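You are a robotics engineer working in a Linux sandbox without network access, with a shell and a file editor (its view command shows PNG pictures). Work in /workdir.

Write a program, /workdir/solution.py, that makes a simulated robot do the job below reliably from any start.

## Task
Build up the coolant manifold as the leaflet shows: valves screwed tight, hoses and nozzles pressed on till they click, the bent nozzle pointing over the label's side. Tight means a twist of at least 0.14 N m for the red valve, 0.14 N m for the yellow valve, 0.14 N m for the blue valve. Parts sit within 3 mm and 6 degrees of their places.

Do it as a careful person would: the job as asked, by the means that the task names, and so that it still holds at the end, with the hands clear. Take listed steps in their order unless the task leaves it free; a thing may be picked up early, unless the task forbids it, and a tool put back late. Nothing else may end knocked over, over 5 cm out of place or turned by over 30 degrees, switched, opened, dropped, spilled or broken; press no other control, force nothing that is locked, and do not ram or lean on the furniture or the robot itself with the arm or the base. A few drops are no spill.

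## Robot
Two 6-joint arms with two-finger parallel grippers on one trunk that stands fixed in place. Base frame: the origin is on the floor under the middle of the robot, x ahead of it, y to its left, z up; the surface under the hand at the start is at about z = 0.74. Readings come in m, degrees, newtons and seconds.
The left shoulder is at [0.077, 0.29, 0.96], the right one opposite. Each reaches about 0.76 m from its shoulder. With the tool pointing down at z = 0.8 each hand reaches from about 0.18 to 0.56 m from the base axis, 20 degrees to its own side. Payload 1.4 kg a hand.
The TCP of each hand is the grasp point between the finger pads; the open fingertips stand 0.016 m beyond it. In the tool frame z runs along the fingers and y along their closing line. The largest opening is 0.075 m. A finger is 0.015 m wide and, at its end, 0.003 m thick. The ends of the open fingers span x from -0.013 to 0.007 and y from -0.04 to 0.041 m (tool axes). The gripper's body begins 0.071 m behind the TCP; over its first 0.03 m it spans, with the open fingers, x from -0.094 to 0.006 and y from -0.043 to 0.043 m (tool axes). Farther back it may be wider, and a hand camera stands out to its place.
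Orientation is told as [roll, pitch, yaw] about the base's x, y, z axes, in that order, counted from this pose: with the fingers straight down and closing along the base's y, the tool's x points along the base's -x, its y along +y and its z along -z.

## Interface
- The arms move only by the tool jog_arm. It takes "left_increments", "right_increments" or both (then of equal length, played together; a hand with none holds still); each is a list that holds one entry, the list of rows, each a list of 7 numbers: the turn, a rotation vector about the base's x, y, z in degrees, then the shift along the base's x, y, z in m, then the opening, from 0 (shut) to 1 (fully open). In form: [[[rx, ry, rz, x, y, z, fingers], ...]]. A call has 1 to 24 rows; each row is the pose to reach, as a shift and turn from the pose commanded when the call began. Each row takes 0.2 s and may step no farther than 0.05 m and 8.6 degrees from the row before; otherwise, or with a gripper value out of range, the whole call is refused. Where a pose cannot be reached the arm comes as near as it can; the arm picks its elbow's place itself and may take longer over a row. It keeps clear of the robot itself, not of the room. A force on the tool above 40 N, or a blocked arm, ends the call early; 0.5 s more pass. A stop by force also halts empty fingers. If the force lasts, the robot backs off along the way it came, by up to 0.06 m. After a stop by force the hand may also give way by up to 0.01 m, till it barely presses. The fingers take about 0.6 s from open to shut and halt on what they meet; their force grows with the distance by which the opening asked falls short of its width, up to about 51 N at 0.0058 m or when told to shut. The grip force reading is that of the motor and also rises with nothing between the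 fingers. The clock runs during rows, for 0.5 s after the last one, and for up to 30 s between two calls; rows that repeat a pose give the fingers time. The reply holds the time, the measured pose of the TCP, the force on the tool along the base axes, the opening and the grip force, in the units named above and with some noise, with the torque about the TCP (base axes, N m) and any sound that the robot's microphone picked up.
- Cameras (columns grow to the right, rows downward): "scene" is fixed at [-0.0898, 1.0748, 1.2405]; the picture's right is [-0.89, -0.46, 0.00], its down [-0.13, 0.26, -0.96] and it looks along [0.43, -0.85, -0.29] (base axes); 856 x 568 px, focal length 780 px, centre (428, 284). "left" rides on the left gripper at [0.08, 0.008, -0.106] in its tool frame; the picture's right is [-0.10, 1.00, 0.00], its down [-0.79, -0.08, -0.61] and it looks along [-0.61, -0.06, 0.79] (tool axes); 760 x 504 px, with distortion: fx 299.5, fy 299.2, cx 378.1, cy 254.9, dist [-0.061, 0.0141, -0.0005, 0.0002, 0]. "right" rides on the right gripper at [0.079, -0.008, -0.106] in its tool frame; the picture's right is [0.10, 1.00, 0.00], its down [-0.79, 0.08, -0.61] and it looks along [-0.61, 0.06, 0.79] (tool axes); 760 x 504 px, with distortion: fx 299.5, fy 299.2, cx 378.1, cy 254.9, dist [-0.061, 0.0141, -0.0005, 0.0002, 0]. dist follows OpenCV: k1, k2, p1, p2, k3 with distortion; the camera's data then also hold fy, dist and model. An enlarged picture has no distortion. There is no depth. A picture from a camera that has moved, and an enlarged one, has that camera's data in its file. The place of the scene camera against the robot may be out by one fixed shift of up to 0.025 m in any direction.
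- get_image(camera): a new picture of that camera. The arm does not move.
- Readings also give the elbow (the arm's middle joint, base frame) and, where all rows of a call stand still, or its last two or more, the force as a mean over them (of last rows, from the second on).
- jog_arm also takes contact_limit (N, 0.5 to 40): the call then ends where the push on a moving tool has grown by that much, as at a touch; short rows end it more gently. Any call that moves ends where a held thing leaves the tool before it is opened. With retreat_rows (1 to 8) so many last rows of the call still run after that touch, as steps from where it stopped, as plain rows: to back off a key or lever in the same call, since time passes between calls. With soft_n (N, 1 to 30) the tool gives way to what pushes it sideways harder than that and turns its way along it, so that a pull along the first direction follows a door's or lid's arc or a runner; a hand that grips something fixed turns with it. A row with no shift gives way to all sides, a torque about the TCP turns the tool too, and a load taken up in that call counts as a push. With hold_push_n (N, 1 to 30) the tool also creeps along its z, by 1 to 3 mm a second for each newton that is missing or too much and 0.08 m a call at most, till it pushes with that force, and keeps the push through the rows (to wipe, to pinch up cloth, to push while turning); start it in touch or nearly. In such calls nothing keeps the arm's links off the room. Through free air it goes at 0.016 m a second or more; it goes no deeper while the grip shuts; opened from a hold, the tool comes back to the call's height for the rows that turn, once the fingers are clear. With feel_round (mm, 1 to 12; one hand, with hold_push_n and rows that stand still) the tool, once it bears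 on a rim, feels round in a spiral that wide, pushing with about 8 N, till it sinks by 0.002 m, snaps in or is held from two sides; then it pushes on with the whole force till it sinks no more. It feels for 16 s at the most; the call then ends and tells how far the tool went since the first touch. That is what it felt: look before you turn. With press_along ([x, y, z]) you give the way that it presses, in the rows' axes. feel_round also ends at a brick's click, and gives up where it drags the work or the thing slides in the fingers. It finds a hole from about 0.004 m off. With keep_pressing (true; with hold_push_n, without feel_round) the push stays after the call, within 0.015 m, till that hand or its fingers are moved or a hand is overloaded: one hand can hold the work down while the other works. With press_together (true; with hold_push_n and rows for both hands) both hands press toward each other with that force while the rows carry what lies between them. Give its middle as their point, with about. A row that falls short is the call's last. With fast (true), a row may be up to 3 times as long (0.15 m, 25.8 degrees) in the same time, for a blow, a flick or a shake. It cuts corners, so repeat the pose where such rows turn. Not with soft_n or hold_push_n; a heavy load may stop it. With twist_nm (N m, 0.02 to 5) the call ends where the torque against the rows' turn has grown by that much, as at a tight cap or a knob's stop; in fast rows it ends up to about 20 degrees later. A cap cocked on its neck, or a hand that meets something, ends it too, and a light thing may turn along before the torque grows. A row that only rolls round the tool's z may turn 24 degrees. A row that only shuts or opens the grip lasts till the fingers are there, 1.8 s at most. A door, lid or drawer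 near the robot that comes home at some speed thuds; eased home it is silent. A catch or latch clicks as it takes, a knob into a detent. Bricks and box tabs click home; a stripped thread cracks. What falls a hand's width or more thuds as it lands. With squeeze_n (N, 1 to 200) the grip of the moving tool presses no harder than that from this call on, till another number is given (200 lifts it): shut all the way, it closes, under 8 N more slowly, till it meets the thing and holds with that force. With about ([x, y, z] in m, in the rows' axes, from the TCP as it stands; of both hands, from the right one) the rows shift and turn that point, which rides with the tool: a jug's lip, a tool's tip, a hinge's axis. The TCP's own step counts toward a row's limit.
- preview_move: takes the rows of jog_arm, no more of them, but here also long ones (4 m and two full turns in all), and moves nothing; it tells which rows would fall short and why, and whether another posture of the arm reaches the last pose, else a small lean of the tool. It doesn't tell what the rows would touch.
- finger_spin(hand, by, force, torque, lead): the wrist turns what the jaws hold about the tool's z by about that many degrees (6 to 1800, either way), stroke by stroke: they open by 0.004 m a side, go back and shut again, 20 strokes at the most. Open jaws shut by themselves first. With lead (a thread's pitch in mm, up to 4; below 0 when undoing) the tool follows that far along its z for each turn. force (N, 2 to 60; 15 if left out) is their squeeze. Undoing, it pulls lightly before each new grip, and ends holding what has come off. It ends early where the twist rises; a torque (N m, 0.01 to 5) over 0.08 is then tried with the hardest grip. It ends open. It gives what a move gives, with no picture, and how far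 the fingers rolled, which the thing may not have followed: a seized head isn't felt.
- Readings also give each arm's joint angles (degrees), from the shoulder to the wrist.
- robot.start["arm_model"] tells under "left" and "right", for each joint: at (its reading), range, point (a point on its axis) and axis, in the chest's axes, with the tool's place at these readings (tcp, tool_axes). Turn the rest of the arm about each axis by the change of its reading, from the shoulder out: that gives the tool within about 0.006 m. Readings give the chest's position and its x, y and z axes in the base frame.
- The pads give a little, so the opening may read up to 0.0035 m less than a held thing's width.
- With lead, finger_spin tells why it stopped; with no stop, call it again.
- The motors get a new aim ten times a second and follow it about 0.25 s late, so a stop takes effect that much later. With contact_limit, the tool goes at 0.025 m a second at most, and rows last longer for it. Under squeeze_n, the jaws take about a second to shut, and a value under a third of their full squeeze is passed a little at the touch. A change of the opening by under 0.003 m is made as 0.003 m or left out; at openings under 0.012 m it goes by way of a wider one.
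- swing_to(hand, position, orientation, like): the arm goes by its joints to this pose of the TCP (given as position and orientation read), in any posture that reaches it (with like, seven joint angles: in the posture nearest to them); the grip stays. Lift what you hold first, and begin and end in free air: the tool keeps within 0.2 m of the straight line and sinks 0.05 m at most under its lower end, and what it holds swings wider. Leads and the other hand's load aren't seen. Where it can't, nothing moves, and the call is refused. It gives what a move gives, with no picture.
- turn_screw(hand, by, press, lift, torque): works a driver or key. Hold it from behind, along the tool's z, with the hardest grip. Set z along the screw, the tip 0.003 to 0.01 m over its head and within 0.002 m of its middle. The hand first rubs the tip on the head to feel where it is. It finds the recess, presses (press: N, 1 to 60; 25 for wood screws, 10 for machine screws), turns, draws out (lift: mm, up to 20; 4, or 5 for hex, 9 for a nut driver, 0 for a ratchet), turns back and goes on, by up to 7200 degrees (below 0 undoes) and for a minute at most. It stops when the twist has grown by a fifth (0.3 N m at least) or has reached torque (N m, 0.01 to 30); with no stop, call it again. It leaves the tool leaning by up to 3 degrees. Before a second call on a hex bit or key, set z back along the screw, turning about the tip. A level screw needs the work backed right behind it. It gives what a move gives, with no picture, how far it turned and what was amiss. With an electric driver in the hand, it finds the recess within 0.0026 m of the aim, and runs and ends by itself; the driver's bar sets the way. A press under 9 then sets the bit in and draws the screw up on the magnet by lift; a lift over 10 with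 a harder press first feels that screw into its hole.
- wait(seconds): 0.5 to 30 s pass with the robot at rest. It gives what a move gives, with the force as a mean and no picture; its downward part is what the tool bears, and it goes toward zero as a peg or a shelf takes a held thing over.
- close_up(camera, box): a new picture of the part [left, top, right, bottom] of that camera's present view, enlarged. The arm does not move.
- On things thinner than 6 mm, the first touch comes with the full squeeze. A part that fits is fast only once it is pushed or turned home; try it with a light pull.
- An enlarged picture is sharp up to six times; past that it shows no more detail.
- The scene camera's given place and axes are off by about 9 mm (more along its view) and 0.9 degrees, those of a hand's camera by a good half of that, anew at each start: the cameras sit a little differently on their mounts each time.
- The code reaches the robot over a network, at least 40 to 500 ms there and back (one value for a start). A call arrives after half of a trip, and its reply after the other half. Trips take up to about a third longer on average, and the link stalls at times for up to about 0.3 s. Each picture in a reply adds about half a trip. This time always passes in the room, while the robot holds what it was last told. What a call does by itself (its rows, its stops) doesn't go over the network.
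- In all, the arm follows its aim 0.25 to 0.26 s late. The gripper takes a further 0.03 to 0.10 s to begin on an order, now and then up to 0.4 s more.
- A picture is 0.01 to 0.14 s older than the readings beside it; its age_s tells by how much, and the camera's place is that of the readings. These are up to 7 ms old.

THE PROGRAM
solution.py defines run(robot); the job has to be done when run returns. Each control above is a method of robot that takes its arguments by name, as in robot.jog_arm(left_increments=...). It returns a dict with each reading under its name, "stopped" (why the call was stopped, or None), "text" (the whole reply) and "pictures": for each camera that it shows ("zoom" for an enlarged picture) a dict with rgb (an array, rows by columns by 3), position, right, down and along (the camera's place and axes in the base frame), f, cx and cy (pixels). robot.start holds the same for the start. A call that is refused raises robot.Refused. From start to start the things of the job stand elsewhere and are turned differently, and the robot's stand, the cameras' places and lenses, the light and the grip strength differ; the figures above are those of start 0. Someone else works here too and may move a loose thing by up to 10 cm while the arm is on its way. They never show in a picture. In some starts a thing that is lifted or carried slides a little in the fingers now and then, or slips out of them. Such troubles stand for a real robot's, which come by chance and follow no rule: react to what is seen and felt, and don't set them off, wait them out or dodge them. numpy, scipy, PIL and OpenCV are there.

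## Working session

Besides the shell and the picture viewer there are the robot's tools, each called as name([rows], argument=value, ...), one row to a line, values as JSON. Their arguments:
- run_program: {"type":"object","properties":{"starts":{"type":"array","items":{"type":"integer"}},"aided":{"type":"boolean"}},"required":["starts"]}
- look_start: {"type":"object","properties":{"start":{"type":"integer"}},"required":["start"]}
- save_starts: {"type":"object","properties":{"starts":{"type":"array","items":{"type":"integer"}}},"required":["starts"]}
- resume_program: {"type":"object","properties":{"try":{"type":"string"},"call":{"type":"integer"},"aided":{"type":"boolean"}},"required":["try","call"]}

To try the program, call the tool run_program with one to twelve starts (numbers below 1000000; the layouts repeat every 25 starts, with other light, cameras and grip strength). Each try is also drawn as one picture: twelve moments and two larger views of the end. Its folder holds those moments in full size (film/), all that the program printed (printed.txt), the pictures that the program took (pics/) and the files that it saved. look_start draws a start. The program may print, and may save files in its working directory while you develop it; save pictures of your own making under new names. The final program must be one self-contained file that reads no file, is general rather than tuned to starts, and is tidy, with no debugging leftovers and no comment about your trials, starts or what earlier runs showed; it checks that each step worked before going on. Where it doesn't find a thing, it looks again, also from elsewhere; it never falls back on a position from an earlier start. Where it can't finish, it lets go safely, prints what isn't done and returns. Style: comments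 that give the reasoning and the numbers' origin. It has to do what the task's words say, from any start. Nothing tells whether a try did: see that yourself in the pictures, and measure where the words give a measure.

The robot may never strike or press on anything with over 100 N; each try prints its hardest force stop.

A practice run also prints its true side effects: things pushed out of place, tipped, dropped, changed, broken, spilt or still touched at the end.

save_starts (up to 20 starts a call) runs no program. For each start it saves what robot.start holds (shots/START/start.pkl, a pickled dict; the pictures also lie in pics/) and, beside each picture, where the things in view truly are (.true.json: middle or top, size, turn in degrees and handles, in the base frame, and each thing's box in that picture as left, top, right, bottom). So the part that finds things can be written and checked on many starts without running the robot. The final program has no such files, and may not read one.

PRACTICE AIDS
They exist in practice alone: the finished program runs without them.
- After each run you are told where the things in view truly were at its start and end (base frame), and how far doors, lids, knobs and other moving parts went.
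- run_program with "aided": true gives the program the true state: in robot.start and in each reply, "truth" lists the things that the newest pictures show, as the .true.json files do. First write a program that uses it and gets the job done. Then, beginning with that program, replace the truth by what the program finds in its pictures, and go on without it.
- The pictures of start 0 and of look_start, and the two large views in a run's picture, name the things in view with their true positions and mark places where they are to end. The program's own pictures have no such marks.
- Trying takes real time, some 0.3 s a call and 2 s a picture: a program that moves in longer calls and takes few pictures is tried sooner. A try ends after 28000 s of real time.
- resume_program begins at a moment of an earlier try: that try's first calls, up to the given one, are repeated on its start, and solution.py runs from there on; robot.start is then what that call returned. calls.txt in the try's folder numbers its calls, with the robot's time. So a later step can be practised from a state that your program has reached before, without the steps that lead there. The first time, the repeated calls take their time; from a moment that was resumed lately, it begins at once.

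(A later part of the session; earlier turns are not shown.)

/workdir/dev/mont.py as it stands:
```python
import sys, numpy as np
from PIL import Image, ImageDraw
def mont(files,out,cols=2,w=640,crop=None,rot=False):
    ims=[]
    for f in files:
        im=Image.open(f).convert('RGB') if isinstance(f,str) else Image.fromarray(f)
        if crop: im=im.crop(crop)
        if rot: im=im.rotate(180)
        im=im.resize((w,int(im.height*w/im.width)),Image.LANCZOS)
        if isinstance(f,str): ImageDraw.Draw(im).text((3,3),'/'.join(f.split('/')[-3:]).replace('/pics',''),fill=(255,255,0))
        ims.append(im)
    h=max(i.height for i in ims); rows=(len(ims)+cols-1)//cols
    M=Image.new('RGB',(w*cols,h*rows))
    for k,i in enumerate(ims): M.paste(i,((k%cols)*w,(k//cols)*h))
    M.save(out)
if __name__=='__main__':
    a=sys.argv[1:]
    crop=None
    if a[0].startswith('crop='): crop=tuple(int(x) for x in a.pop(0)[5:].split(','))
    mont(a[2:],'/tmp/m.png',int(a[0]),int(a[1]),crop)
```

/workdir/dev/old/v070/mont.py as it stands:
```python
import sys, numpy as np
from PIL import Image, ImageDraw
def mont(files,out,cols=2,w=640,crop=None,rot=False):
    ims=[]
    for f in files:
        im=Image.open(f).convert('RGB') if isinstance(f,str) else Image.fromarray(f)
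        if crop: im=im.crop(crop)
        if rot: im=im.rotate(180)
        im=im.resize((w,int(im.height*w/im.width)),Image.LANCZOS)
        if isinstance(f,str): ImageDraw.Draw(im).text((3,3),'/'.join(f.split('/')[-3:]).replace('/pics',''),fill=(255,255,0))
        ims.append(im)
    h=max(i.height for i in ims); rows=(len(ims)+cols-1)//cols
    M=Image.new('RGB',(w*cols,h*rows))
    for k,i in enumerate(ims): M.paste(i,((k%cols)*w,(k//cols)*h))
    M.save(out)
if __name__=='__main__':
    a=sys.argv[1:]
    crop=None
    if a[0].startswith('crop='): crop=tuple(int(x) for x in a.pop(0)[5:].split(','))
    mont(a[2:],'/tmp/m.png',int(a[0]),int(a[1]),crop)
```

```bash
cd /workdir/dev; cat vis.py; ls ../runs | tail -20; ls ../runs/077_start1100 | grep -i seat | head -80
```

```text
from kin import *
#BEGIN

# ---- Pictures, and fitting outlines to them ------------------------------------------------------------------------------


def chroma(rgb):
    """Red and blue against green, in logarithms: shade leaves these alone, and a camera's colour cast only shifts them."""
    logs = np.log(rgb + 4.0)
    return logs[..., 0] - logs[..., 1], logs[..., 2] - logs[..., 1]


def likeness(rgb, colour, cast):
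    """How much pixels look like a colour, from 0 to 1. Each range of hue and strength spans what that material shows from
    shadow to highlight, and fades out toward its neighbours."""
    u, v = chroma(rgb)
    u, v = u - cast[0], v - cast[1]
    hue, strength = np.degrees(np.arctan2(v, u)), np.hypot(u, v)
    green = -(0.86 * u + 0.51 * v)
    if colour == 'red':
        return ramp(hue, -40, -28) * ramp(hue, 30, 15) * ramp(strength, 0.2, 0.5)
    if colour == 'yellow':
        return ramp(hue, -115, -100) * ramp(hue, -58, -68) * ramp(strength, 0.35, 0.7)
    if colour == 'brass':
        return ramp(hue, -115, -100) * ramp(hue, -40, -52) * ramp(strength, 0.35, 0.7)
    if colour == 'blue':
        return ramp(hue, 85, 105) * ramp(hue, 170, 150) * ramp(strength, 0.15, 0.35)
    if colour == 'wood':
        return ramp(hue, -76, -68) * ramp(hue, -28, -38) * ramp(strength, 0.15, 0.3) * ramp(strength, 1.3, 1.0)
    if colour == 'bench':
        return ramp(green, 0.09, 0.16) * ramp(np.abs(0.51 * u - 0.86 * v), 0.22, 0.12)
    return ramp(green, 0.18, 0.10) * ramp(strength, 0.28, 0.16)  # grey


def colour_cast(rgb):
    """A camera's cast, told by the green bench, which fills most of a hand's view and has a chroma of (-0.2, -0.12)."""
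    smooth = cv2.blur(rgb.astype(np.float32), (3, 3))[::2, ::2]
    u, v = chroma(smooth)
    green = (u < -0.08) & (u > -0.45) & (v < -0.03) & (v > -0.4) & (smooth[..., 1] > 70)
    return np.array([np.median(u[green]) + 0.2, np.median(v[green]) + 0.12])


class Picture:
    """A picture with its lens (OpenCV's model), and maps of its colours that are made when first needed."""

    def __init__(self, data, cast):
        self.rgb = data['rgb']
        self.smooth = cv2.GaussianBlur(self.rgb.astype(np.float32), (0, 0), 0.7)
        self.size = np.array(self.rgb.shape[1::-1])
        self.f = np.array([data['f'], data.get('fy', data['f'])])
        self.centre = np.array([data['cx'], data['cy']]) - 0.5
        self.dist = data.get('dist')
        self.cast = cast
        self.maps = {}

    def project(self, P):
        xy = P[..., :2] / np.maximum(P[..., 2:], 0.005)
        if self.dist is not None:
            k1, k2, p1, p2, _ = self.dist
            x, y = xy[..., 0], xy[..., 1]
            r2 = np.minimum(x * x + y * y, 3.0)
            s = 1 + k1 * r2 + k2 * r2 * r2
            xy = np.stack([x * s + 2 * p1 * x * y + p2 * (r2 + 2 * x * x),
                           y * s + 2 * p2 * x * y + p1 * (r2 + 2 * y * y)], -1)
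        return xy * self.f + self.centre

    def ray(self, uv):
        """The inverse of project, at a depth of 1."""
        uv = np.asarray(uv, float)
        xy = (uv - self.centre) / self.f
        for _ in range(6):
            P = np.concatenate([xy, np.ones_like(xy[..., :1])], -1)
            xy = xy + (uv - self.project(P)) / self.f
        return P

    def inside(self, uv, border=0):
        return ((uv >= border) & (uv <= self.size - 1 - border)).all(-1)

    def map(self, colour):
        if colour not in self.maps:
            self.maps[colour] = likeness(self.smooth, colour, self.cast).astype(np.float32)
        return self.maps[colour]

    @property
    def bench_level(self):
        """The bench's brightness, against which dark and bright things are told in any light."""
        return np.median(self.smooth[::4, ::4, 1][self.map('bench')[::4, ::4] > 0.5].tolist() or [120])


def sample(image, uv):
    uv = uv.astype(np.float32)
    return cv2.remap(image, uv[..., 0], uv[..., 1], cv2.INTER_LINEAR, borderMode=cv2.BORDER_REPLICATE)


def lathe(profile_mm, n=32):
    """Points round z for a profile of (height, radius). A body is a list of such convex pieces, each with its colour, or
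    None where it only hides things. The radius is grown so that the polygon is as wide as the circle, on average."""
    a = np.arange(n) * 2 * np.pi / n
    z, r = np.array(profile_mm, float).T / 1000
    r = r[:, None] * (1 + (1 - np.cos(np.pi / n)) * 2 / 3)
    return np.stack(np.broadcast_arrays(r * np.cos(a), r * np.sin(a), z[:, None]), -1).reshape(-1, 3)


def block(x, y, z):
    return np.array([[a, b, c] for a in x for b in y for c in z], float) / 1000


def placed(body, T):
    return [(apply(T, points), colour) for points, colour in body]


def draw(mask, uv, value=1):
    hull = cv2.convexHull(np.clip(uv, -4000, 4000).astype(np.float32))
    cv2.fillConvexPoly(mask, np.round(hull * 8).astype(np.int32), value, shift=3)


def grown(mask, pixels):
    return cv2.dilate(mask, cv2.getStructuringElement(cv2.MORPH_ELLIPSE, (2 * round(pixels) + 1,) * 2))


def silhouette(picture, body, X):
    mask = np.zeros(picture.rgb.shape[:2], np.uint8)
    for points, _ in body:
        P = apply(X, points)
        P = P[P[:, 2] > 0.01]
        if len(P) > 3:
            draw(mask, picture.project(P))
    return mask


def outline(picture, body, X, hidden):
    """Some 260 points on the body's visible outline, in its own frame, with their outward normals in the picture and their
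    colours. A piece's rim counts only where just outside it there is neither the body nor a hidden pixel."""
    rims = []
    mask = silhouette(picture, body, X)
    for points, colour in body:
        P = apply(X, points)
        if colour is None or P[:, 2].min() < 0.02:
            continue
        order = cv2.convexHull((P[:, :2] / P[:, 2:]).astype(np.float32), returnPoints=False).ravel()
        ring = points[np.append(order, order[0])]
        run = np.append(0, np.cumsum(norm(np.diff(picture.project(apply(X, ring)), axis=0), axis=1)))
        rims.append((ring, run, colour))
    spacing = max(2.0, min(8.0, sum(run[-1] for _, run, _ in rims) / 260))
    found = [np.zeros((0, 3)), np.zeros((0, 2)), np.zeros(0, 'U6')]
    for ring, run, colour in rims:
        at = np.arange(0.5 * spacing, run[-1], spacing)[:, None] + [0, -1, 1]
        P = np.stack([np.interp(at, run, ring[:, k], period=run[-1]) for k in range(3)], -1)
        uv = picture.project(apply(X, P.reshape(-1, 3))).reshape(-1, 3, 2)
        along = unit(uv[:, 2] - uv[:, 1] + 1e-9)
        normal = np.stack([along[:, 1], -along[:, 0]], -1)
        keep = picture.inside(uv[:, 0], 4)
        x, y = np.clip(np.round(uv[:, 0] + 2.2 * normal), 0, picture.size - 1).astype(int).T
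        keep &= (mask[y, x] == 0) & (hidden[y, x] == 0)
        new = P[keep, 0], normal[keep], np.full(keep.sum(), colour, 'U6')
        found = [np.concatenate(pair) for pair in zip(found, new)]
    return found


def find_edges(picture, uv, normal, colours, reach, per_mm):
    """For each outline point: how far along its normal the best edge lies, within reach pixels, and how sure that is. A
    good edge has the part's colour within 2 mm inside it, and not just outside it."""
    deep = int(np.clip(2 * per_mm, 3, 20))
    steps = np.arange(-reach - deep - 1, reach + deep + 2)
    line = uv[:, None] + steps[:, None] * normal[:, None]
    along = normal[:, None, ::-1] * [1, -1]
    rgb = sum(sample(picture.smooth, line + k * along) for k in (-1, 0, 1)) / 3
    # Grain grows with the root of the brightness, so slopes of that root count alike in light and shade.
    root = np.sqrt(rgb + 10)
    slope = norm(np.roll(root, -1, 1) - np.roll(root, 1, 1), axis=2)
    same = np.zeros(line.shape[:2])
    for colour in set(colours):
        same[colours == colour] = likeness(rgb[colours == colour], colour, picture.cast)

    def at(values, offset):
        return values[:, deep + 1 + offset:][:, :2 * reach + 1]

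    def most(values, offsets):
        return np.maximum.reduce([at(values, k) for k in offsets])

    before, here, after = at(slope, -1), at(slope, 0), at(slope, 1)
    sharp = np.maximum(here - np.minimum(at(slope, -3), at(slope, 3)), 0)
    coloured = (np.minimum(here / 1.2, 1 + here / 20) * (0.03 + most(same, range(-deep, -1)))
                * (1 - 0.93 * at(same, 3)))
    # Shadows and steel are grey, too. So a grey part's edge has to be sharp, with no other edge close outside it.
    plain = (np.minimum(sharp / 0.5, 1 + sharp / 20) * (0.25 + 0.75 * most(same, range(-deep, -1)))
             * (1 - 0.5 * at(same, 3)))
    if deep > 5:
        plain *= 1 - 0.6 * ramp(most(slope, range(4, deep * 2 // 3 + 1)), 0.3, 0.7)
    score = np.where((colours == 'grey')[:, None], plain, coloured)
    score *= (here >= before) & (here >= after) & (here > 0.2)
    offsets = np.arange(-reach, reach + 1)
    score *= np.exp(-0.75 * (offsets / reach) ** 2)
    best = score.argmax(1)
    rows = np.arange(len(best))
    # A parabola through the slope's peak places the edge between pixels.
    a, b, c = before[rows, best], here[rows, best], after[rows, best]
    shift = offsets[best] + np.clip(0.5 * (a - c) / np.minimum(a - 2 * b + c, -1e-6), -0.5, 0.5)
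    return shift, np.minimum(score[rows, best] * 2.5, 1.0)


def edge_terms(picture, body, X, hidden, reach):
    """For each outline point: how it moves with the six freedoms of the pose, how far it should, and its weight."""
    points, normal, colours = outline(picture, body, X, hidden)
    if not len(points):
        return np.zeros((0, 6)), np.zeros(0), np.zeros(0)
    uv = picture.project(apply(X, points))
    per_mm = picture.f[0] / np.median(apply(X, points)[:, 2]) / 1000
    shift, weight = find_edges(picture, uv, normal, colours, reach, per_mm)
    motions = [np.cross(axis, points) for axis in np.eye(3)] + list(np.eye(3))
    J = np.stack([((picture.project(apply(X, points + 1e-6 * m)) - uv) * normal).sum(1) / 1e-6 for m in motions], 1)
    return J, shift, weight


def fit(picture, hidden, body, X, covariance, reaches, X0=None):
    """Move the body from X till its outline lies on the picture's edges, seeking these within each of the reaches in
    turn. X0 (or X) is believed within this covariance, and stray edges count ever less (Geman-McClure weights).
    Gives the pose, its covariance, and the share of the outline that lies within 1.3 pixels of a sure edge."""
    X0 = X if X0 is None else X0
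    prior = inv(covariance)
    for reach in reaches:
        J, shift, weight = edge_terms(picture, body, X, hidden, reach)
        step, off = np.zeros(6), departure(X0, X)
        for scale in (reach, reach / 2, max(reach / 4, 0.7), max(reach / 6, 0.6)):
            w = weight / (1 + ((shift - J @ step) / scale) ** 2) ** 2 / max(2.0, reach / 2) ** 2
            H = (J.T * w) @ J + prior
            step = np.linalg.solve(H, (J.T * w) @ shift - prior @ off)
        X = nudge(X, step)
    good = (np.abs(shift - J @ step) < 1.3) & (weight > 0.3)
    return X, inv(H), good.sum() / max(len(good), 20)
#END
def overlay(picture,body,X,hidden=None,img=None,reach=3):
    hidden=np.zeros(picture.rgb.shape[:2],'u1') if hidden is None else hidden
    img=picture.rgb.astype('u1').copy() if img is None else img
    P,n,c=outline(picture,body,X,hidden)
    if not len(P): return img
    uv=picture.project(apply(X,P)); s,w=find_edges(picture,uv,n,c,reach,picture.f[0]/np.median(apply(X,P)[:,2])/1000)
    for a,b,ww in zip(uv,s,w): cv2.circle(img,tuple(np.round(a*8).astype(int)),10,(0,255,255) if abs(b)<1.3 and ww>.3 else (255,0,255),-1,shift=3)
    return img
075_start915
075_start916
075_start917
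075_start918
076_start1003
076_start1009
076_start1010
076_start1013
076_start1014
076_start1019
076_start1021
076_start1024
077_start1100
077_start1101
077_start1104
077_start1105
077_start1108
077_start1110
077_start1112
077_start1122
d104_seat.pkl
d108_seat.pkl
d115_seat.pkl
d120_seat.pkl
d123_seat.pkl
d160_seat.pkl
d177_seat.pkl
d181_seat.pkl
d189_seat.pkl
d196_seat.pkl
d200_seat.pkl
d229_seat.pkl
d265_seat.pkl
d269_seat.pkl
d280_seat.pkl
d286_seat.pkl
d290_seat.pkl
d323_seat.pkl
d338_seat.pkl
d342_seat.pkl
d351_seat.pkl
d359_seat.pkl
d363_seat.pkl
d371_seat.pkl
d387_seat.pkl
d391_seat.pkl
d399_seat.pkl
d407_seat.pkl
d415_seat.pkl
d419_seat.pkl
d428_seat.pkl
d480_seat.pkl
d484_seat.pkl
d492_seat.pkl
d497_seat.pkl
d501_seat.pkl
d509_seat.pkl
d562_seat.pkl
d566_seat.pkl
d572_seat.pkl
d576_seat.pkl
d585_seat.pkl
d592_seat.pkl
d602_seat.pkl
d605_seat.pkl
d619_seat.pkl
d668_seat.pkl
d671_seat.pkl
d678_seat.pkl
d684_seat.pkl
d690_seat.pkl
d702_seat.pkl
d706_seat.pkl
d714_seat.pkl
d783_seat.pkl
d787_seat.pkl
d794_seat.pkl
d805_seat.pkl
d808_seat.pkl
d816_seat.pkl
d819_seat.pkl
d822_seat.pkl
d824_seat.pkl
d827_seat.pkl
d836_seat.pkl
d839_seat.pkl
d842_seat.pkl
v104_seat.jpg
v108_seat.jpg
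v115_seat.jpg
v120_seat.jpg
v123_seat.jpg
v160_seat.jpg
v177_seat.jpg
v181_seat.jpg
v189_seat.jpg
v196_seat.jpg
v200_seat.jpg
v229_seat.jpg
v265_seat.jpg
```

```bash
cd /workdir/dev; cat dbg.py; cat ck.py; cat b.sh; cat final.py; grep -n "seat " ../runs/077_start1100/out.txt | head -80
```

```text
#BEGIN
import os, sys, io, traceback, pickle, time
np.set_printoptions(precision=2, suppress=True, linewidth=200)
OUT = open('out.txt', 'w'); STATE = dict(n=0, t=0.0, pics=0)
def note(*a):
    print('[%d %.0fs]' % (STATE['n'], STATE['t']), *a, file=OUT); OUT.flush()
def show(tag, view, items, hidden=None):
    img = view.rgb.astype('u1').copy()
    if hidden is not None:
        img[cv2.morphologyEx(hidden, cv2.MORPH_GRADIENT, np.ones((2, 2), 'u1')) > 0] = (255, 255, 255)
    for body, X in items: overlay(view, body, X, hidden, img)
    cv2.putText(img, '%d %s' % (STATE['n'], tag), (8, 24), 0, 0.8, (255, 255, 0), 2)
    cv2.imwrite('v%03d_%s.jpg' % (STATE['n'], tag), img[..., ::-1])
    pickle.dump(dict(hand=view.arm.hand, gap=view.gap, way=view.way, read=view.read, jpg=cv2.imencode('.jpg', view.rgb.astype('u1'), [cv2.IMWRITE_JPEG_QUALITY, 97])[1], f=view.f, centre=view.centre, dist=view.dist,
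                     items=[X for _, X in items], errors=view.arm.errors), open('d%03d_%s.pkl' % (STATE['n'], tag), 'wb'))
def peek(arm, tag):
    if not STATE.get('peek') or tag in ('bears', 'lifted'): return
    c = arm.robot.start['pictures'].get('scene') or STATE['scene']
    P = apply(inv(camera_pose(c)), arm.tool[:3, 3]); u, v = P[:2] / P[2] * c['f'] + [c['cx'], c['cy']]
    a = arm.robot.close_up(camera='scene', box=[int(u - 71), int(v - 52), int(u + 71), int(v + 42)])['pictures']['zoom']['rgb']
    b = arm.look(arm.tool[None, :3, 3], 0.035).rgb.astype('u1')
    img = np.hstack([cv2.resize(a, (760, 504)), cv2.resize(b, (760, 504))]); cv2.putText(img, '%d %s' % (STATE['n'], tag), (8, 24), 0, 0.8, (255, 255, 0), 2)
    cv2.imwrite('p%03d_%s.jpg' % (STATE['n'], tag), img[..., ::-1])
def lag(arm, command, reply):
    d = departure(fk(arm.hand, arm.read)[0], fk(arm.hand, command)[0])
    print(STATE['n'], arm.hand, round(1000 * np.linalg.norm(d[3:]), 1), round(np.degrees(np.linalg.norm(d[:3])), 1), int(bool(reply['stopped'])), *(command - arm.read).round(2), *arm.read.round(1), file=LAGS); LAGS.flush()
LAGS = open('lags.txt', 'w')
class Rec:
    def __init__(s, robot): s.robot, s.start, s.Refused = robot, robot.start, robot.Refused; s.log = open('replies.txt', 'w')
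    def __getattr__(s, name):
        f = getattr(s.robot, name)
        def g(**k):
            r = f(**k)
            if name != 'preview_move': STATE['n'] += 1
            STATE['t'] = r.get('time', STATE['t'])
            print('###', STATE['n'], name, {a: b for a, b in k.items() if 'increments' not in a}, '\n', r.get('text'), file=s.log); s.log.flush()
            return r
        return g
class P(pickle.Pickler):
    def persistent_id(s, o):
        if isinstance(o, Kind): return ('kind', KINDS.index(o))
        if isinstance(o, np.ndarray) and o.ndim == 3 and o.shape == (320, 560, 4) and os.path.exists('votes.npy') and STATE.get('votes') == float(o.sum()): return ('votes', os.path.abspath('votes.npy'))
        if isinstance(o, Rec): return ('robot', 0)
        if isinstance(o, np.ndarray) and o.ndim == 3 and o.size > 300000 and o.shape[2] != 4: return ('none', 0)
def checkpoint(job, name, **extra):
    import gzip
    if not os.path.exists('votes.npy'): np.save('votes.npy', job.world.clutter.votes); STATE['votes'] = float(job.world.clutter.votes.sum())
    d, job.world.clutter.distances = job.world.clutter.distances, None
    with gzip.open('ck_%s.pkl' % name, 'wb', 1) as f:
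        P(f).dump(dict(state=dict(STATE), job=job.__dict__, **extra))
    job.world.clutter.distances = d
def restore(cls, robot, path):
    class U(pickle.Unpickler):
        def persistent_load(s, i): return KINDS[i[1]] if i[0] == 'kind' else robot if i[0] == 'robot' else np.load(os.path.dirname(path) + '/votes.npy') if i[0] == 'votes' else None
        def find_class(s, m, n): return globals()[n] if n in globals() and not m.startswith(('numpy', 'builtins')) else super().find_class(m, n)
    import gzip
    d = U(gzip.open(path, 'rb')).load(); STATE.update(d.pop('state'))
    job = cls.__new__(cls); job.__dict__.update(d.pop('job'))
    job.world.clutter.distances = None; job.world.clutter.grid = Clutter().grid
    return job, d
import types
_m = types.ModuleType('devsol'); sys.modules['devsol'] = _m
for _n, _c in list(globals().items()):
    if isinstance(_c, type) and _c.__module__ == __name__: _c.__module__ = 'devsol'; setattr(_m, _n, _c)
real_run = run
def run(robot):
    try: go(Rec(robot))
    except Exception: note(traceback.format_exc())
"""Load the present build and a checkpoint, for planning offline."""
import os,sys
os.chdir('/tmp')
exec(compile(open('/workdir/solution.py').read(),'solution.py','exec'))
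def load(run,n): return restore(Job,None,'/workdir/runs/%s/ck_%03d.pkl'%(run,n))[0]
#!/bin/bash
python3 /workdir/dev/mk.py kin vis shapes core calib parts world plan job hands dbg "$@" && python3 -m py_compile /workdir/solution.py && echo built
"""Builds the final solution.py: the modules without the debugging hooks."""
import ast, re, sys
out = ''
for f in 'kin vis shapes core calib parts world plan job hands'.split():
    s = open('/workdir/dev/' + f + '.py').read()
    if '#BEGIN' in s: s = s[s.index('#BEGIN') + 6:]
    for mark in ('#STOP', '#END'):
        if mark in s: s = s[:s.index(mark)]
    out += s.strip('\n') + '\n\n\n'
drop = set()
for node in ast.walk(ast.parse(out)):
    if isinstance(node, ast.Expr) and isinstance(node.value, ast.Call) and getattr(node.value.func, 'id', '') in ('note', 'show', 'peek', 'lag', 'checkpoint'):
        drop |= set(range(node.lineno, node.end_lineno + 1))
out = '\n'.join(l for n, l in enumerate(out.split('\n'), 1) if n not in drop)
out = re.sub(r'\n{4,}', '\n\n\n', out).rstrip('\n') + '\n'
out = re.sub(r'(?m)^(# ---- .*?) -+$', lambda m: (m.group(1) + ' ').ljust(124, '-'), out)
tree = ast.parse(out)
open(sys.argv[1] if len(sys.argv) > 1 else '/workdir/solution.py', 'w').write(out)
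L = out.split('\n')
print(len(L), 'lines', len(out), 'bytes')
for n, l in enumerate(L, 1):
    if len(l) > 124: print('long', n, len(l), l.strip()[:90])
    if l != l.rstrip(): print('trailing', n)
    if re.search(r'\b(trial|trials|run \d|start \d|layout|debug|truth|earlier run)', l): print('word', n, l)
# names that are never read
loads = {n.id for n in ast.walk(tree) if isinstance(n, ast.Name) and isinstance(n.ctx, ast.Load)} | {n.attr for n in ast.walk(tree) if isinstance(n, ast.Attribute) and isinstance(n.ctx, ast.Load)}
for n in ast.walk(tree):
    if isinstance(n, (ast.FunctionDef, ast.ClassDef)) and n.name not in loads and not n.name.startswith('__') and n.name != 'run': print('unused def', n.name)
    if isinstance(n, ast.Attribute) and isinstance(n.ctx, ast.Store) and n.attr not in loads: print('unused attr', n.attr, n.lineno)
    if isinstance(n, ast.FunctionDef):
        st = {x.id for x in ast.walk(n) if isinstance(x, ast.Name) and isinstance(x.ctx, ast.Store)} | {a.arg for a in n.args.args}
        ld = {x.id for x in ast.walk(n) if isinstance(x, ast.Name) and isinstance(x.ctx, ast.Load)}
        for u in st - ld - {'_', 'self'}: print('unused in', n.name, u)
for n in tree.body:
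    if isinstance(n, ast.Assign):
        for x in ast.walk(n):
            if isinstance(x, ast.Name) and isinstance(x.ctx, ast.Store) and x.id not in loads and x.id != '_': print('unused global', x.id)
import builtins
stores = {n.id for n in ast.walk(tree) if isinstance(n, ast.Name) and isinstance(n.ctx, ast.Store)} | {n.name for n in ast.walk(tree) if isinstance(n, (ast.FunctionDef, ast.ClassDef, ast.ExceptHandler))} | {a.arg for a in ast.walk(tree) if isinstance(a, ast.arg)} | {(a.asname or a.name) for a in ast.walk(tree) if isinstance(a, ast.alias)}
print('undefined', {n.id for n in ast.walk(tree) if isinstance(n, ast.Name)} - stores - set(dir(builtins)))
36:[104 226s]   seat 0.95 [ 1.4  1.   3.1  1.   1.2 -1.5]
39:[108 231s]   seat 0.89 [ 0.  -0.1  0.5 -0.4 -0.4 -0.2]
45:[115 240s]   seat 0.87 [ 0.3  0.2  2.   0.3  0.6 -0.2]
48:[120 249s]   seat 0.92 [ 6.9  0.4  3.4 -0.2  0.1  0.5]
50:[123 253s]   seat 1.0 [-0.3 -1.2 -1.4 -0.2  0.1  0.5]
66:[160 366s]   seat 1.0 [ 2.5 -0.4 -0.2 -0.2  0.2  0.6]
80:[177 397s]   seat 0.86 [-1.3 -0.3 -2.   0.4 -0.1 -1.6]
83:[181 402s]   seat 0.82 [ 0.  -0.8  0.1  0.1 -0.1  0.1]
89:[189 412s]   seat 0.84 [ 0.4  0.2 -0.7  0.3  0.4 -0.6]
93:[196 424s]   seat 0.85 [ 4.6  0.8  2.2 -0.1  0.   0.3]
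95:[200 430s]   seat 0.88 [-8.4 -1.1 -3.3  0.2 -0.1 -0.5]
105:[229 526s]   seat 0.93 [ 0.7 -0.8 -0.1 -0.   0.   0.2]
129:[265 600s]   seat 0.89 [-0.7  2.2 -0.3  0.9  0.7 -1.6]
132:[269 605s]   seat 0.76 [-0.6 -0.1 -0.8 -0.6 -0.5 -0.3]
140:[280 619s]   seat 0.77 [-3.  -0.2  0.7  1.4  0.4  0.9]
143:[286 634s]   seat 0.95 [-2.6  0.9 -0.1  0.2 -0.1 -0.4]
145:[290 639s]   seat 0.93 [-1.1  0.3 -0.5 -0.   0.   0. ]
159:[323 744s]   seat 0.95 [-0.3  0.3  0.8 -0.2  0.   0.5]
172:[338 777s]   seat 0.96 [ 1.5  4.6  1.6 -3.   4.2 -1.1]
175:[342 781s]   seat 0.92 [ 2.2  1.3  5.  -0.1 -0.2 -0.1]
183:[351 794s]   seat 0.86 [ 2.   2.1 -0.1  0.2  1.2 -0.5]
187:[359 812s]   seat 0.87 [ 2.   2.6  1.1  0.2 -0.2 -0.4]
189:[363 817s]   seat 0.9 [-1.3 -2.6 -0.6  0.1 -0.2 -0.5]
194:[371 829s]   seat 0.92 [-0.7 -0.9 -1.   0.3 -0.2 -0.6]
207:[387 862s]   seat 0.92 [ 5.8 -0.1  6.1 -1.   5.5 -2.1]
210:[391 867s]   seat 0.91 [-0.3 -1.1  1.2  0.1  0.7 -0.2]
217:[399 878s]   seat 0.89 [ 2.9  5.1 -2.7 -0.3 -0.1 -1.6]
225:[407 889s]   seat 0.91 [-4.2 -4.7  1.9  0.1 -0.4  2.1]
231:[415 899s]   seat 0.87 [-2.3  0.5 -0.7  0.3 -0.2 -1.9]
234:[419 904s]   seat 0.89 [ 0.2  0.4  2.6  0.4  0.5 -0.5]
239:[428 918s]   seat 0.92 [ 3.8 -0.7  1.1  0.2  0.1 -0.6]
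273:[480 1044s]   seat 0.8 [ 1.1  2.   3.2  1.6  1.3 -1.3]
276:[484 1048s]   seat 0.83 [0.7 2.4 1.9 0.  0.2 0.1]
282:[492 1059s]   seat 0.9 [-0.2  1.8  1.3  0.3 -0.2 -0.1]
285:[497 1068s]   seat 0.83 [ 1.7 -0.6  1.3 -0.1 -0.1 -0.2]
287:[501 1074s]   seat 0.83 [-0.2 -1.9  0.1 -0.  -0.  -0. ]
291:[509 1084s]   seat 0.8 [ 0.9 -0.3 -0.3 -0.  -0.  -0.1]
330:[562 1189s]   seat 0.16 [ 3.7  0.9 -0.3  1.4  0.2 -0.4]
333:[566 1194s]   seat 0.15 [-0.2 -0.7  0.3  2.4 -1.6  0.2]
339:[572 1202s]   seat 0.14 [-0.   0.1  0.   3.8 -1.8 -2.3]
345:[576 1207s]   seat 0.09 [ 5.6 -0.1  0.7 -0.5  0.5 -0.4]
353:[585 1219s]   seat 0.12 [-0.2 -0.8  0.1  4.5 -1.8 -1.3]
360:[592 1232s]   seat 0.16 [-0.1 -0.1  0.  -1.5  0.4  0.2]
365:[602 1251s]   seat 0.83 [ 2.3  4.   1.4  0.1 -0.1  0.3]
367:[605 1255s]   seat 0.86 [ 1.4  2.5 -1.6  0.3 -0.2 -0. ]
376:[619 1278s]   seat 0.86 [ 6.7  2.8 -1.2  0.1 -0.2  0.5]
415:[668 1389s]   seat 0.25 [  2.4 -15.2   5.   -3.4   3.3  -5.8]
418:[671 1393s]   seat 0.27 [  1.5 -10.3   6.7  -3.7   3.   -6.2]
423:[678 1402s]   seat 0.79 [13.8  3.2 -0.5 -2.4  6.4 -3.1]
430:[684 1410s]   seat 0.93 [-4.7 -6.1 -0.6  1.5 -1.1  1.6]
435:[690 1417s]   seat 0.92 [-0.2  0.7  0.8 -0.2 -0.7 -1.7]
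444:[702 1441s]   seat 0.89 [-0.8  2.6 -2.  -0.   0.4 -0.4]
446:[706 1447s]   seat 0.85 [ 0.1  0.6 -0.4 -0.   0.1 -0. ]
449:[714 1458s]   seat 0.52 [-1.8  1.  -1.1 -0.2 -0.4  0. ]
489:[783 1577s]   seat 0.81 [ 4.3 -1.9  2.9 -0.3  4.6 -1.8]
492:[787 1582s]   seat 0.8 [ 0.   0.1  0.6  0.2  0.5 -0.5]
497:[794 1590s]   seat 0.76 [ 1.8  0.4  2.3 -0.1  0.5 -1. ]
503:[805 1615s]   seat 0.97 [ 1.2 -2.7 -0.  -0.1  0.4  1.1]
506:[808 1619s]   seat 0.7 [16.   2.8 -2.7  0.1 -0.4  0.3]
510:[816 1631s]   seat 0.89 [ 0.8 -0.3  2.1  0.2 -0.  -0.3]
513:[819 1636s]   seat 0.67 [ 1.8 -0.  -2.1  0.1 -0.1 -2. ]
515:[822 1642s]   seat 0.83 [ 0.8  1.9  0.1  0.1 -0.   0.1]
518:[824 1646s]   seat 0.83 [-0.1  0.8  0.8  0.  -0.  -0.1]
520:[827 1650s]   seat 0.77 [-0.8  0.3 -1.6  0.2 -0.3 -0.6]
524:[836 1662s]   seat 0.83 [ 0.2 -3.2  0.8 -0.2  0.  -0.1]
526:[839 1668s]   seat 0.82 [-3.5  4.6  0.2  0.2  0.   0.1]
529:[842 1672s]   seat 0.8 [ 6.6  7.5  1.9  0.1 -0.2  0.1]
```

```bash
cd /workdir/runs/077_start1100; python3 /workdir/dev/mont.py 2 760 v562_seat.jpg v576_seat.jpg v668_seat.jpg v678_seat.jpg; grep -n "class Patch" -A62 /workdir/dev/parts.py
```

```text
52:class Patch:
53-    """The surroundings of one spot, as a camera aimed straight at it would show them, at 1.25 mm a pixel."""
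54-
55-    def __init__(self, view, spot, hidden, half=64):
56-        self.view = view
57-        self.axes = Rotation.align_vectors([unit(spot)], [UP])[0].as_matrix()
58-        self.f, self.half = norm(spot) / 0.00125, half
59-        self.uv = view.project(self.ray(np.stack(np.meshgrid(*[np.arange(2 * half + 1)] * 2), -1)))
60-        self.seen = (view.inside(self.uv) & (sample(hidden, self.uv) == 0)).astype(np.float32)
61-        self.maps = {}
62-
63-    def ray(self, uv):
64-        return np.concatenate([(uv - self.half) / self.f, np.ones_like(uv[..., :1])], -1) @ self.axes.T
65-
66-    def project(self, P):
67-        P = P @ self.axes
68-        return P[..., :2] / P[..., 2:] * self.f + self.half
69-
70-    def gain(self, colour):
71-        """+1 where a pixel has the colour, -1 where it has not, 0 where it is hidden."""
72-        if colour not in self.maps:
73-            self.maps[colour] = (2 * sample(evidence(self.view, colour), self.uv) - 1) * self.seen
74-        return self.maps[colour]
75-
76-    def stencils(self, body, X):
77-        """The body's silhouette, colour by colour; its pieces are drawn from the farthest to the nearest."""
78-        masks = {}
79-        for points, colour in sorted(body, key=lambda piece: -apply(X, piece[0].mean(0))[2]):
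80-            uv = self.project(apply(X, points))
81-            for other in masks.values():
82-                draw(other, uv, 0)
83-            draw(masks.setdefault(colour or 'brass', np.zeros(self.seen.shape, np.uint8)), uv)
84-        return masks
85-
86-    def match(self, body, X, reach):
87-        """Slide the body's silhouette across the line of sight to where it covers most of its colours."""
88-        masks = self.stencils(body, X)
89-        x, y, w, h = cv2.boundingRect(sum(masks.values()))
90-        if not w:
91-            return -np.inf, X
92-        score = sum(cv2.matchTemplate(np.pad(self.gain(colour), reach)[y:y + h + 2 * reach, x:x + w + 2 * reach],
93-                                      mask[y:y + h, x:x + w].astype(np.float32), cv2.TM_CCORR)
94-                    for colour, mask in masks.items())
95-        _, best, _, at = cv2.minMaxLoc(score)
96-        return best, shifted(X, self.axes[:, :2] @ (np.array(at) - reach) * 0.00125)
97-
98-    def slide(self, kind, T, reach):
99-        """The same for a part at T in the base frame, which stays at its height."""
100-        C = self.view.camera
101-        score, X = self.match(kind.body, inv(C) @ T, reach)
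102-        middle = apply(X, kind.middle)
103-        scale = (apply(T, kind.middle)[2] - C[2, 3]) / min(C[2, :3] @ middle, -0.001)
104-        return score, shifted(X, middle * (np.clip(scale, 0.8, 1.25) - 1))
105-
106-    def spill(self, kind, X):
107-        """Pixels of the part's colour from 2 to 6 mm outside its silhouette: many, if it is a piece of a larger thing."""
108-        whole = sum(self.stencils(kind.body, X).values())
109-        return (self.gain(kind.colour)[grown(whole, 5) > grown(whole, 2)] > 0).sum()
110-
111-    def judge(self, body, X):
112-        """Pixels explained, their share of the visible silhouette, and the share of the silhouette that is visible."""
113-        masks = self.stencils(body, X)
114-        score = sum((self.gain(colour) * mask).sum() for colour, mask in masks.items())
```

View /tmp/m.png

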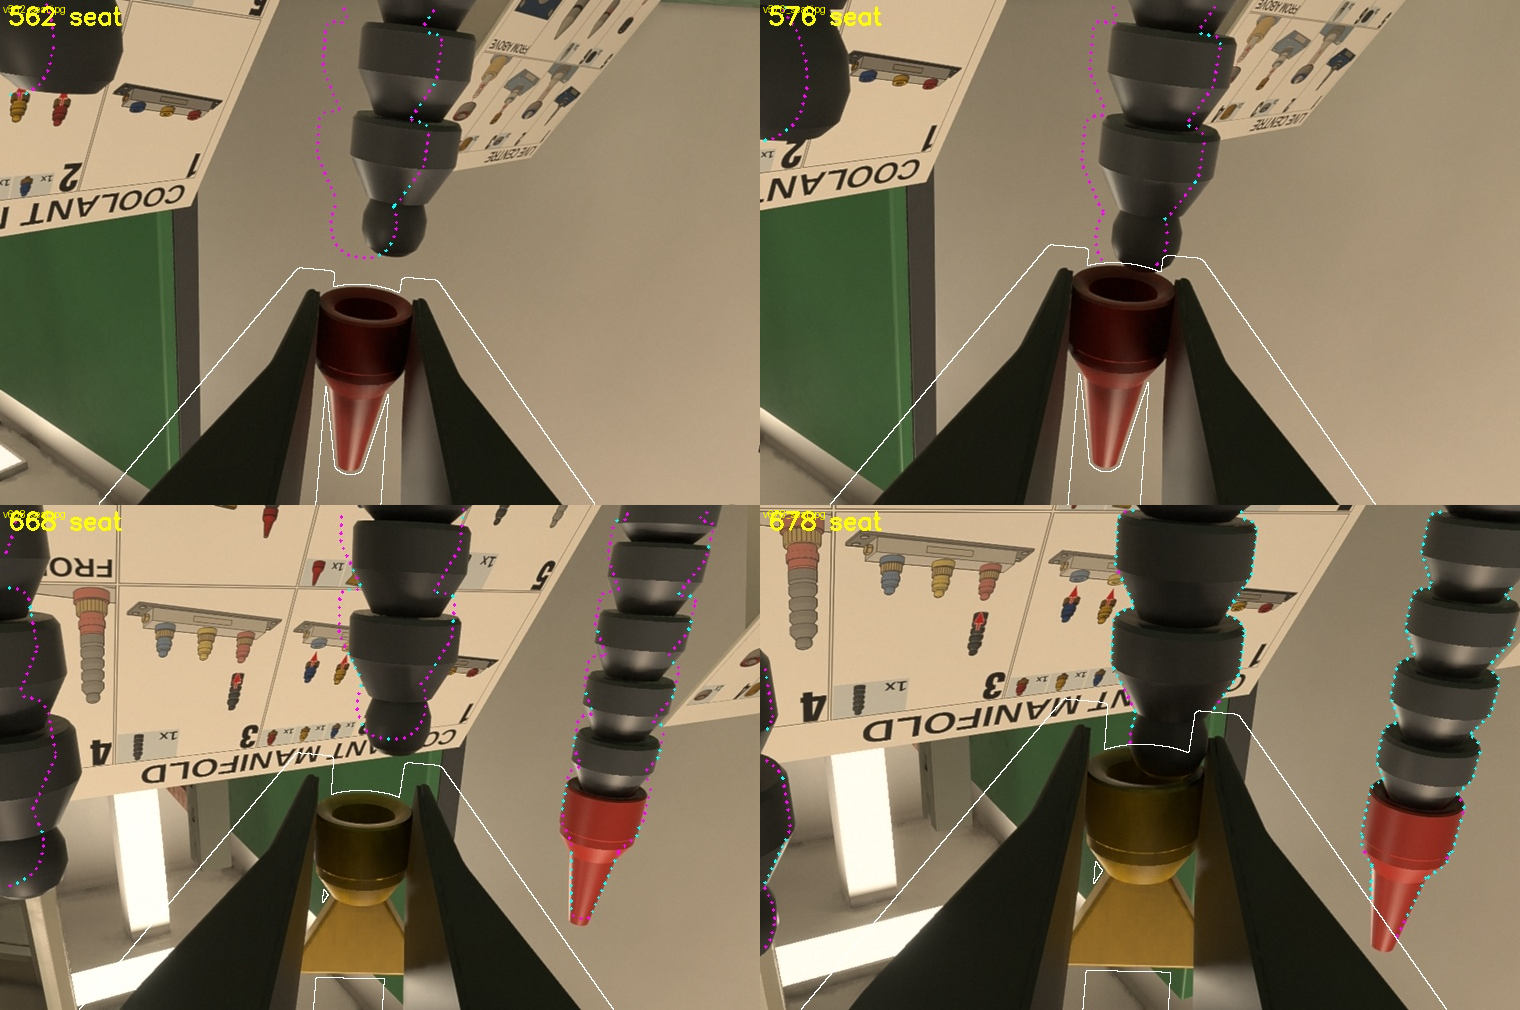

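```bash
cd /workdir/dev; sed -n 1,50p parts.py; ls ../runs/077_start1100/ck*; for f in ../runs/07[0257]_*/out.txt; do awk -v f=$f '$3=="seat" && $4<0.5 {print f, $0}' $f; done | head -60
```

```text
from calib import *
#BEGIN

# ---- Finding the parts ---------------------------------------------------------------------------------------------------

class Kind:
    """A part: its shape, and how it lies on a level top (tilt of its axis, height of its middle, turns about its axis),
    which follows from its shape. rests are all its ways of lying or standing; a hose may stand on its 12 mm board. turns
    are poses in all directions, for a part that has fallen onto or against something; they reach 5 mm under the bench,
    which is the error of a far-stretched arm."""

    def __init__(self, name, body, colour, length, tilt, height, rolls=(0,)):
        self.name, self.body, self.colour, self.length = name, body, colour, length / 1000
        self.family = name.split()[1]
        self.round = self.family != 'nozzle' or colour == 'red'
        self.points = np.vstack([points for points, _ in body])
        self.middle = np.array([0, 0, self.length / 2])
        self.tilt, self.height, self.rolls = tilt, TABLE + height / 1000, rolls
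        self.rests = [shifted(T, self.height * UP) for T in self.tilted(tilt, rolls, 12)]
        if self.family != 'valve':
            self.rests += [shifted(about_z(turn), (TABLE + (0.012 if self.family == 'hose' else 0)) * UP)
                           for turn in range(0, 1 if self.round else 360, 20)]
        any_roll = range(0, 1 if self.round else 360, 30)
        turns = [T for tilt in (2, *range(20, 180, 15)) for T in self.tilted(tilt, any_roll, 16)]
        self.turns = [shifted(T, (TABLE - 0.005 - apply(T, self.points)[:, 2].min()) * UP) for T in turns]

    def tilted(self, tilt, rolls, spacing):
        """Poses about the middle with the axis at this tilt, and so many degrees apart."""
        headings = np.linspace(0, 360, round(360 * np.sin(np.radians(tilt)) / spacing), endpoint=False)
        return [pose(rot([0, 0, heading]) @ rot([0, tilt, 0]) @ rot([0, 0, roll])) @ pose(p=-self.middle)
                for heading in headings for roll in rolls]


# In the leaflet's order. The first valve, hose and nozzle make one column, and so on.
VALVES = [Kind(colour + ' valve', valve(colour), colour, 61, 97, 13) for colour in COLOURS]
HOSES = [Kind(name + ' hose', hose(links), 'grey', 27.5 + 16 * links, 90, 11)
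         for name, links in (('long', 4), ('short', 2), ('medium', 3))]
NOZZLES = [Kind('jet nozzle', nozzle('red'), 'red', 45, 104, 8), Kind('fan nozzle', nozzle('yellow'), 'yellow', 43, 104, 9),
           Kind('bent nozzle', nozzle('blue'), 'blue', 38, 100, 9.5, (105, -105))]
KINDS = VALVES + HOSES + NOZZLES


def evidence(view, colour):
    """How much each pixel looks like this colour of part; hoses are told from paper and steel by being dark."""
    if colour != 'grey':
        return view.map(colour)
    if 'hose' not in view.maps:
        view.maps['hose'] = view.map('grey') * ramp(view.smooth[..., 1] / view.bench_level, 1.3, 1.05).astype(np.float32)
    return view.maps['hose']

../runs/077_start1100/ck_049.pkl
../runs/077_start1100/ck_088.pkl
../runs/077_start1100/ck_117.pkl
../runs/077_start1100/ck_161.pkl
../runs/077_start1100/ck_191.pkl
../runs/077_start1100/ck_230.pkl
../runs/077_start1100/ck_247.pkl
../runs/077_start1100/ck_282.pkl
../runs/077_start1100/ck_324.pkl
../runs/077_start1100/ck_353.pkl
../runs/077_start1100/ck_372.pkl
../runs/077_start1100/ck_417.pkl
../runs/077_start1100/ck_429.pkl
../runs/077_start1100/ck_435.pkl
../runs/077_start1100/ck_442.pkl
../runs/077_start1100/ck_465.pkl
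../runs/077_start1100/ck_494.pkl
../runs/077_start1100/ck_510.pkl
../runs/077_start1100/ck_522.pkl
../runs/077_start1100/ck_529.pkl
../runs/077_start1100/ck_538.pkl
../runs/077_start1100/ck_546.pkl
../runs/077_start1100/ck_592.pkl
../runs/077_start1100/ck_600.pkl
../runs/077_start1100/ck_620.pkl
../runs/077_start1100/ck_631.pkl
../runs/077_start1100/ck_639.pkl
../runs/077_start1100/ck_653.pkl
../runs/077_start1100/ck_695.pkl
../runs/077_start1100/ck_715.pkl
../runs/077_start1100/ck_739.pkl
../runs/077_start1100/ck_757.pkl
../runs/077_start1100/ck_764.pkl
../runs/077_start1100/ck_798.pkl
../runs/077_start1100/ck_817.pkl
../runs/077_start1100/ck_837.pkl
../runs/070_start800/out.txt [525 1123s]   seat 0.16 [-0.2  0.1 -0.5  0.9  0.1 -0.1]
../runs/070_start800/out.txt [527 1125s]   seat 0.12 [-0.5 -0.7 -0.   5.1 -2.7 -2.7]
../runs/070_start800/out.txt [534 1135s]   seat 0.19 [-0.7 -1.3 -0.  -0.3 -0.5  0.7]
../runs/070_start800/out.txt [540 1143s]   seat 0.27 [10.7  4.8  0.6 -1.8  1.   0.8]
../runs/070_start800/out.txt [548 1154s]   seat 0.16 [ 0.7  1.2 -0.   0.5 -0.1  1.1]
../runs/070_start800/out.txt [614 1275s]   seat 0.19 [-10.2  -5.6   4.7  -1.8   2.4  -7.1]
../runs/070_start800/out.txt [618 1280s]   seat 0.19 [-8.6 -8.7 -3.1 -1.4  3.3 -7.3]
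../runs/077_start1100/out.txt [562 1189s]   seat 0.16 [ 3.7  0.9 -0.3  1.4  0.2 -0.4]
../runs/077_start1100/out.txt [566 1194s]   seat 0.15 [-0.2 -0.7  0.3  2.4 -1.6  0.2]
../runs/077_start1100/out.txt [572 1202s]   seat 0.14 [-0.   0.1  0.   3.8 -1.8 -2.3]
../runs/077_start1100/out.txt [576 1207s]   seat 0.09 [ 5.6 -0.1  0.7 -0.5  0.5 -0.4]
../runs/077_start1100/out.txt [585 1219s]   seat 0.12 [-0.2 -0.8  0.1  4.5 -1.8 -1.3]
../runs/077_start1100/out.txt [592 1232s]   seat 0.16 [-0.1 -0.1  0.  -1.5  0.4  0.2]
../runs/077_start1100/out.txt [668 1389s]   seat 0.25 [  2.4 -15.2   5.   -3.4   3.3  -5.8]
../runs/077_start1100/out.txt [671 1393s]   seat 0.27 [  1.5 -10.3   6.7  -3.7   3.   -6.2]
../runs/077_start1101/out.txt [480 943s]   seat 0.33 [-4.6  0.6 -1.5  0.4  0.5 -0.9]
../runs/077_start1101/out.txt [484 947s]   seat 0.35 [ 1.1  1.6  2.3 -0.2 -0.2 -0.5]
../runs/077_start1101/out.txt [489 953s]   seat 0.37 [ 0.  -0.6  1.4  0.4 -0.3 -0.5]
```

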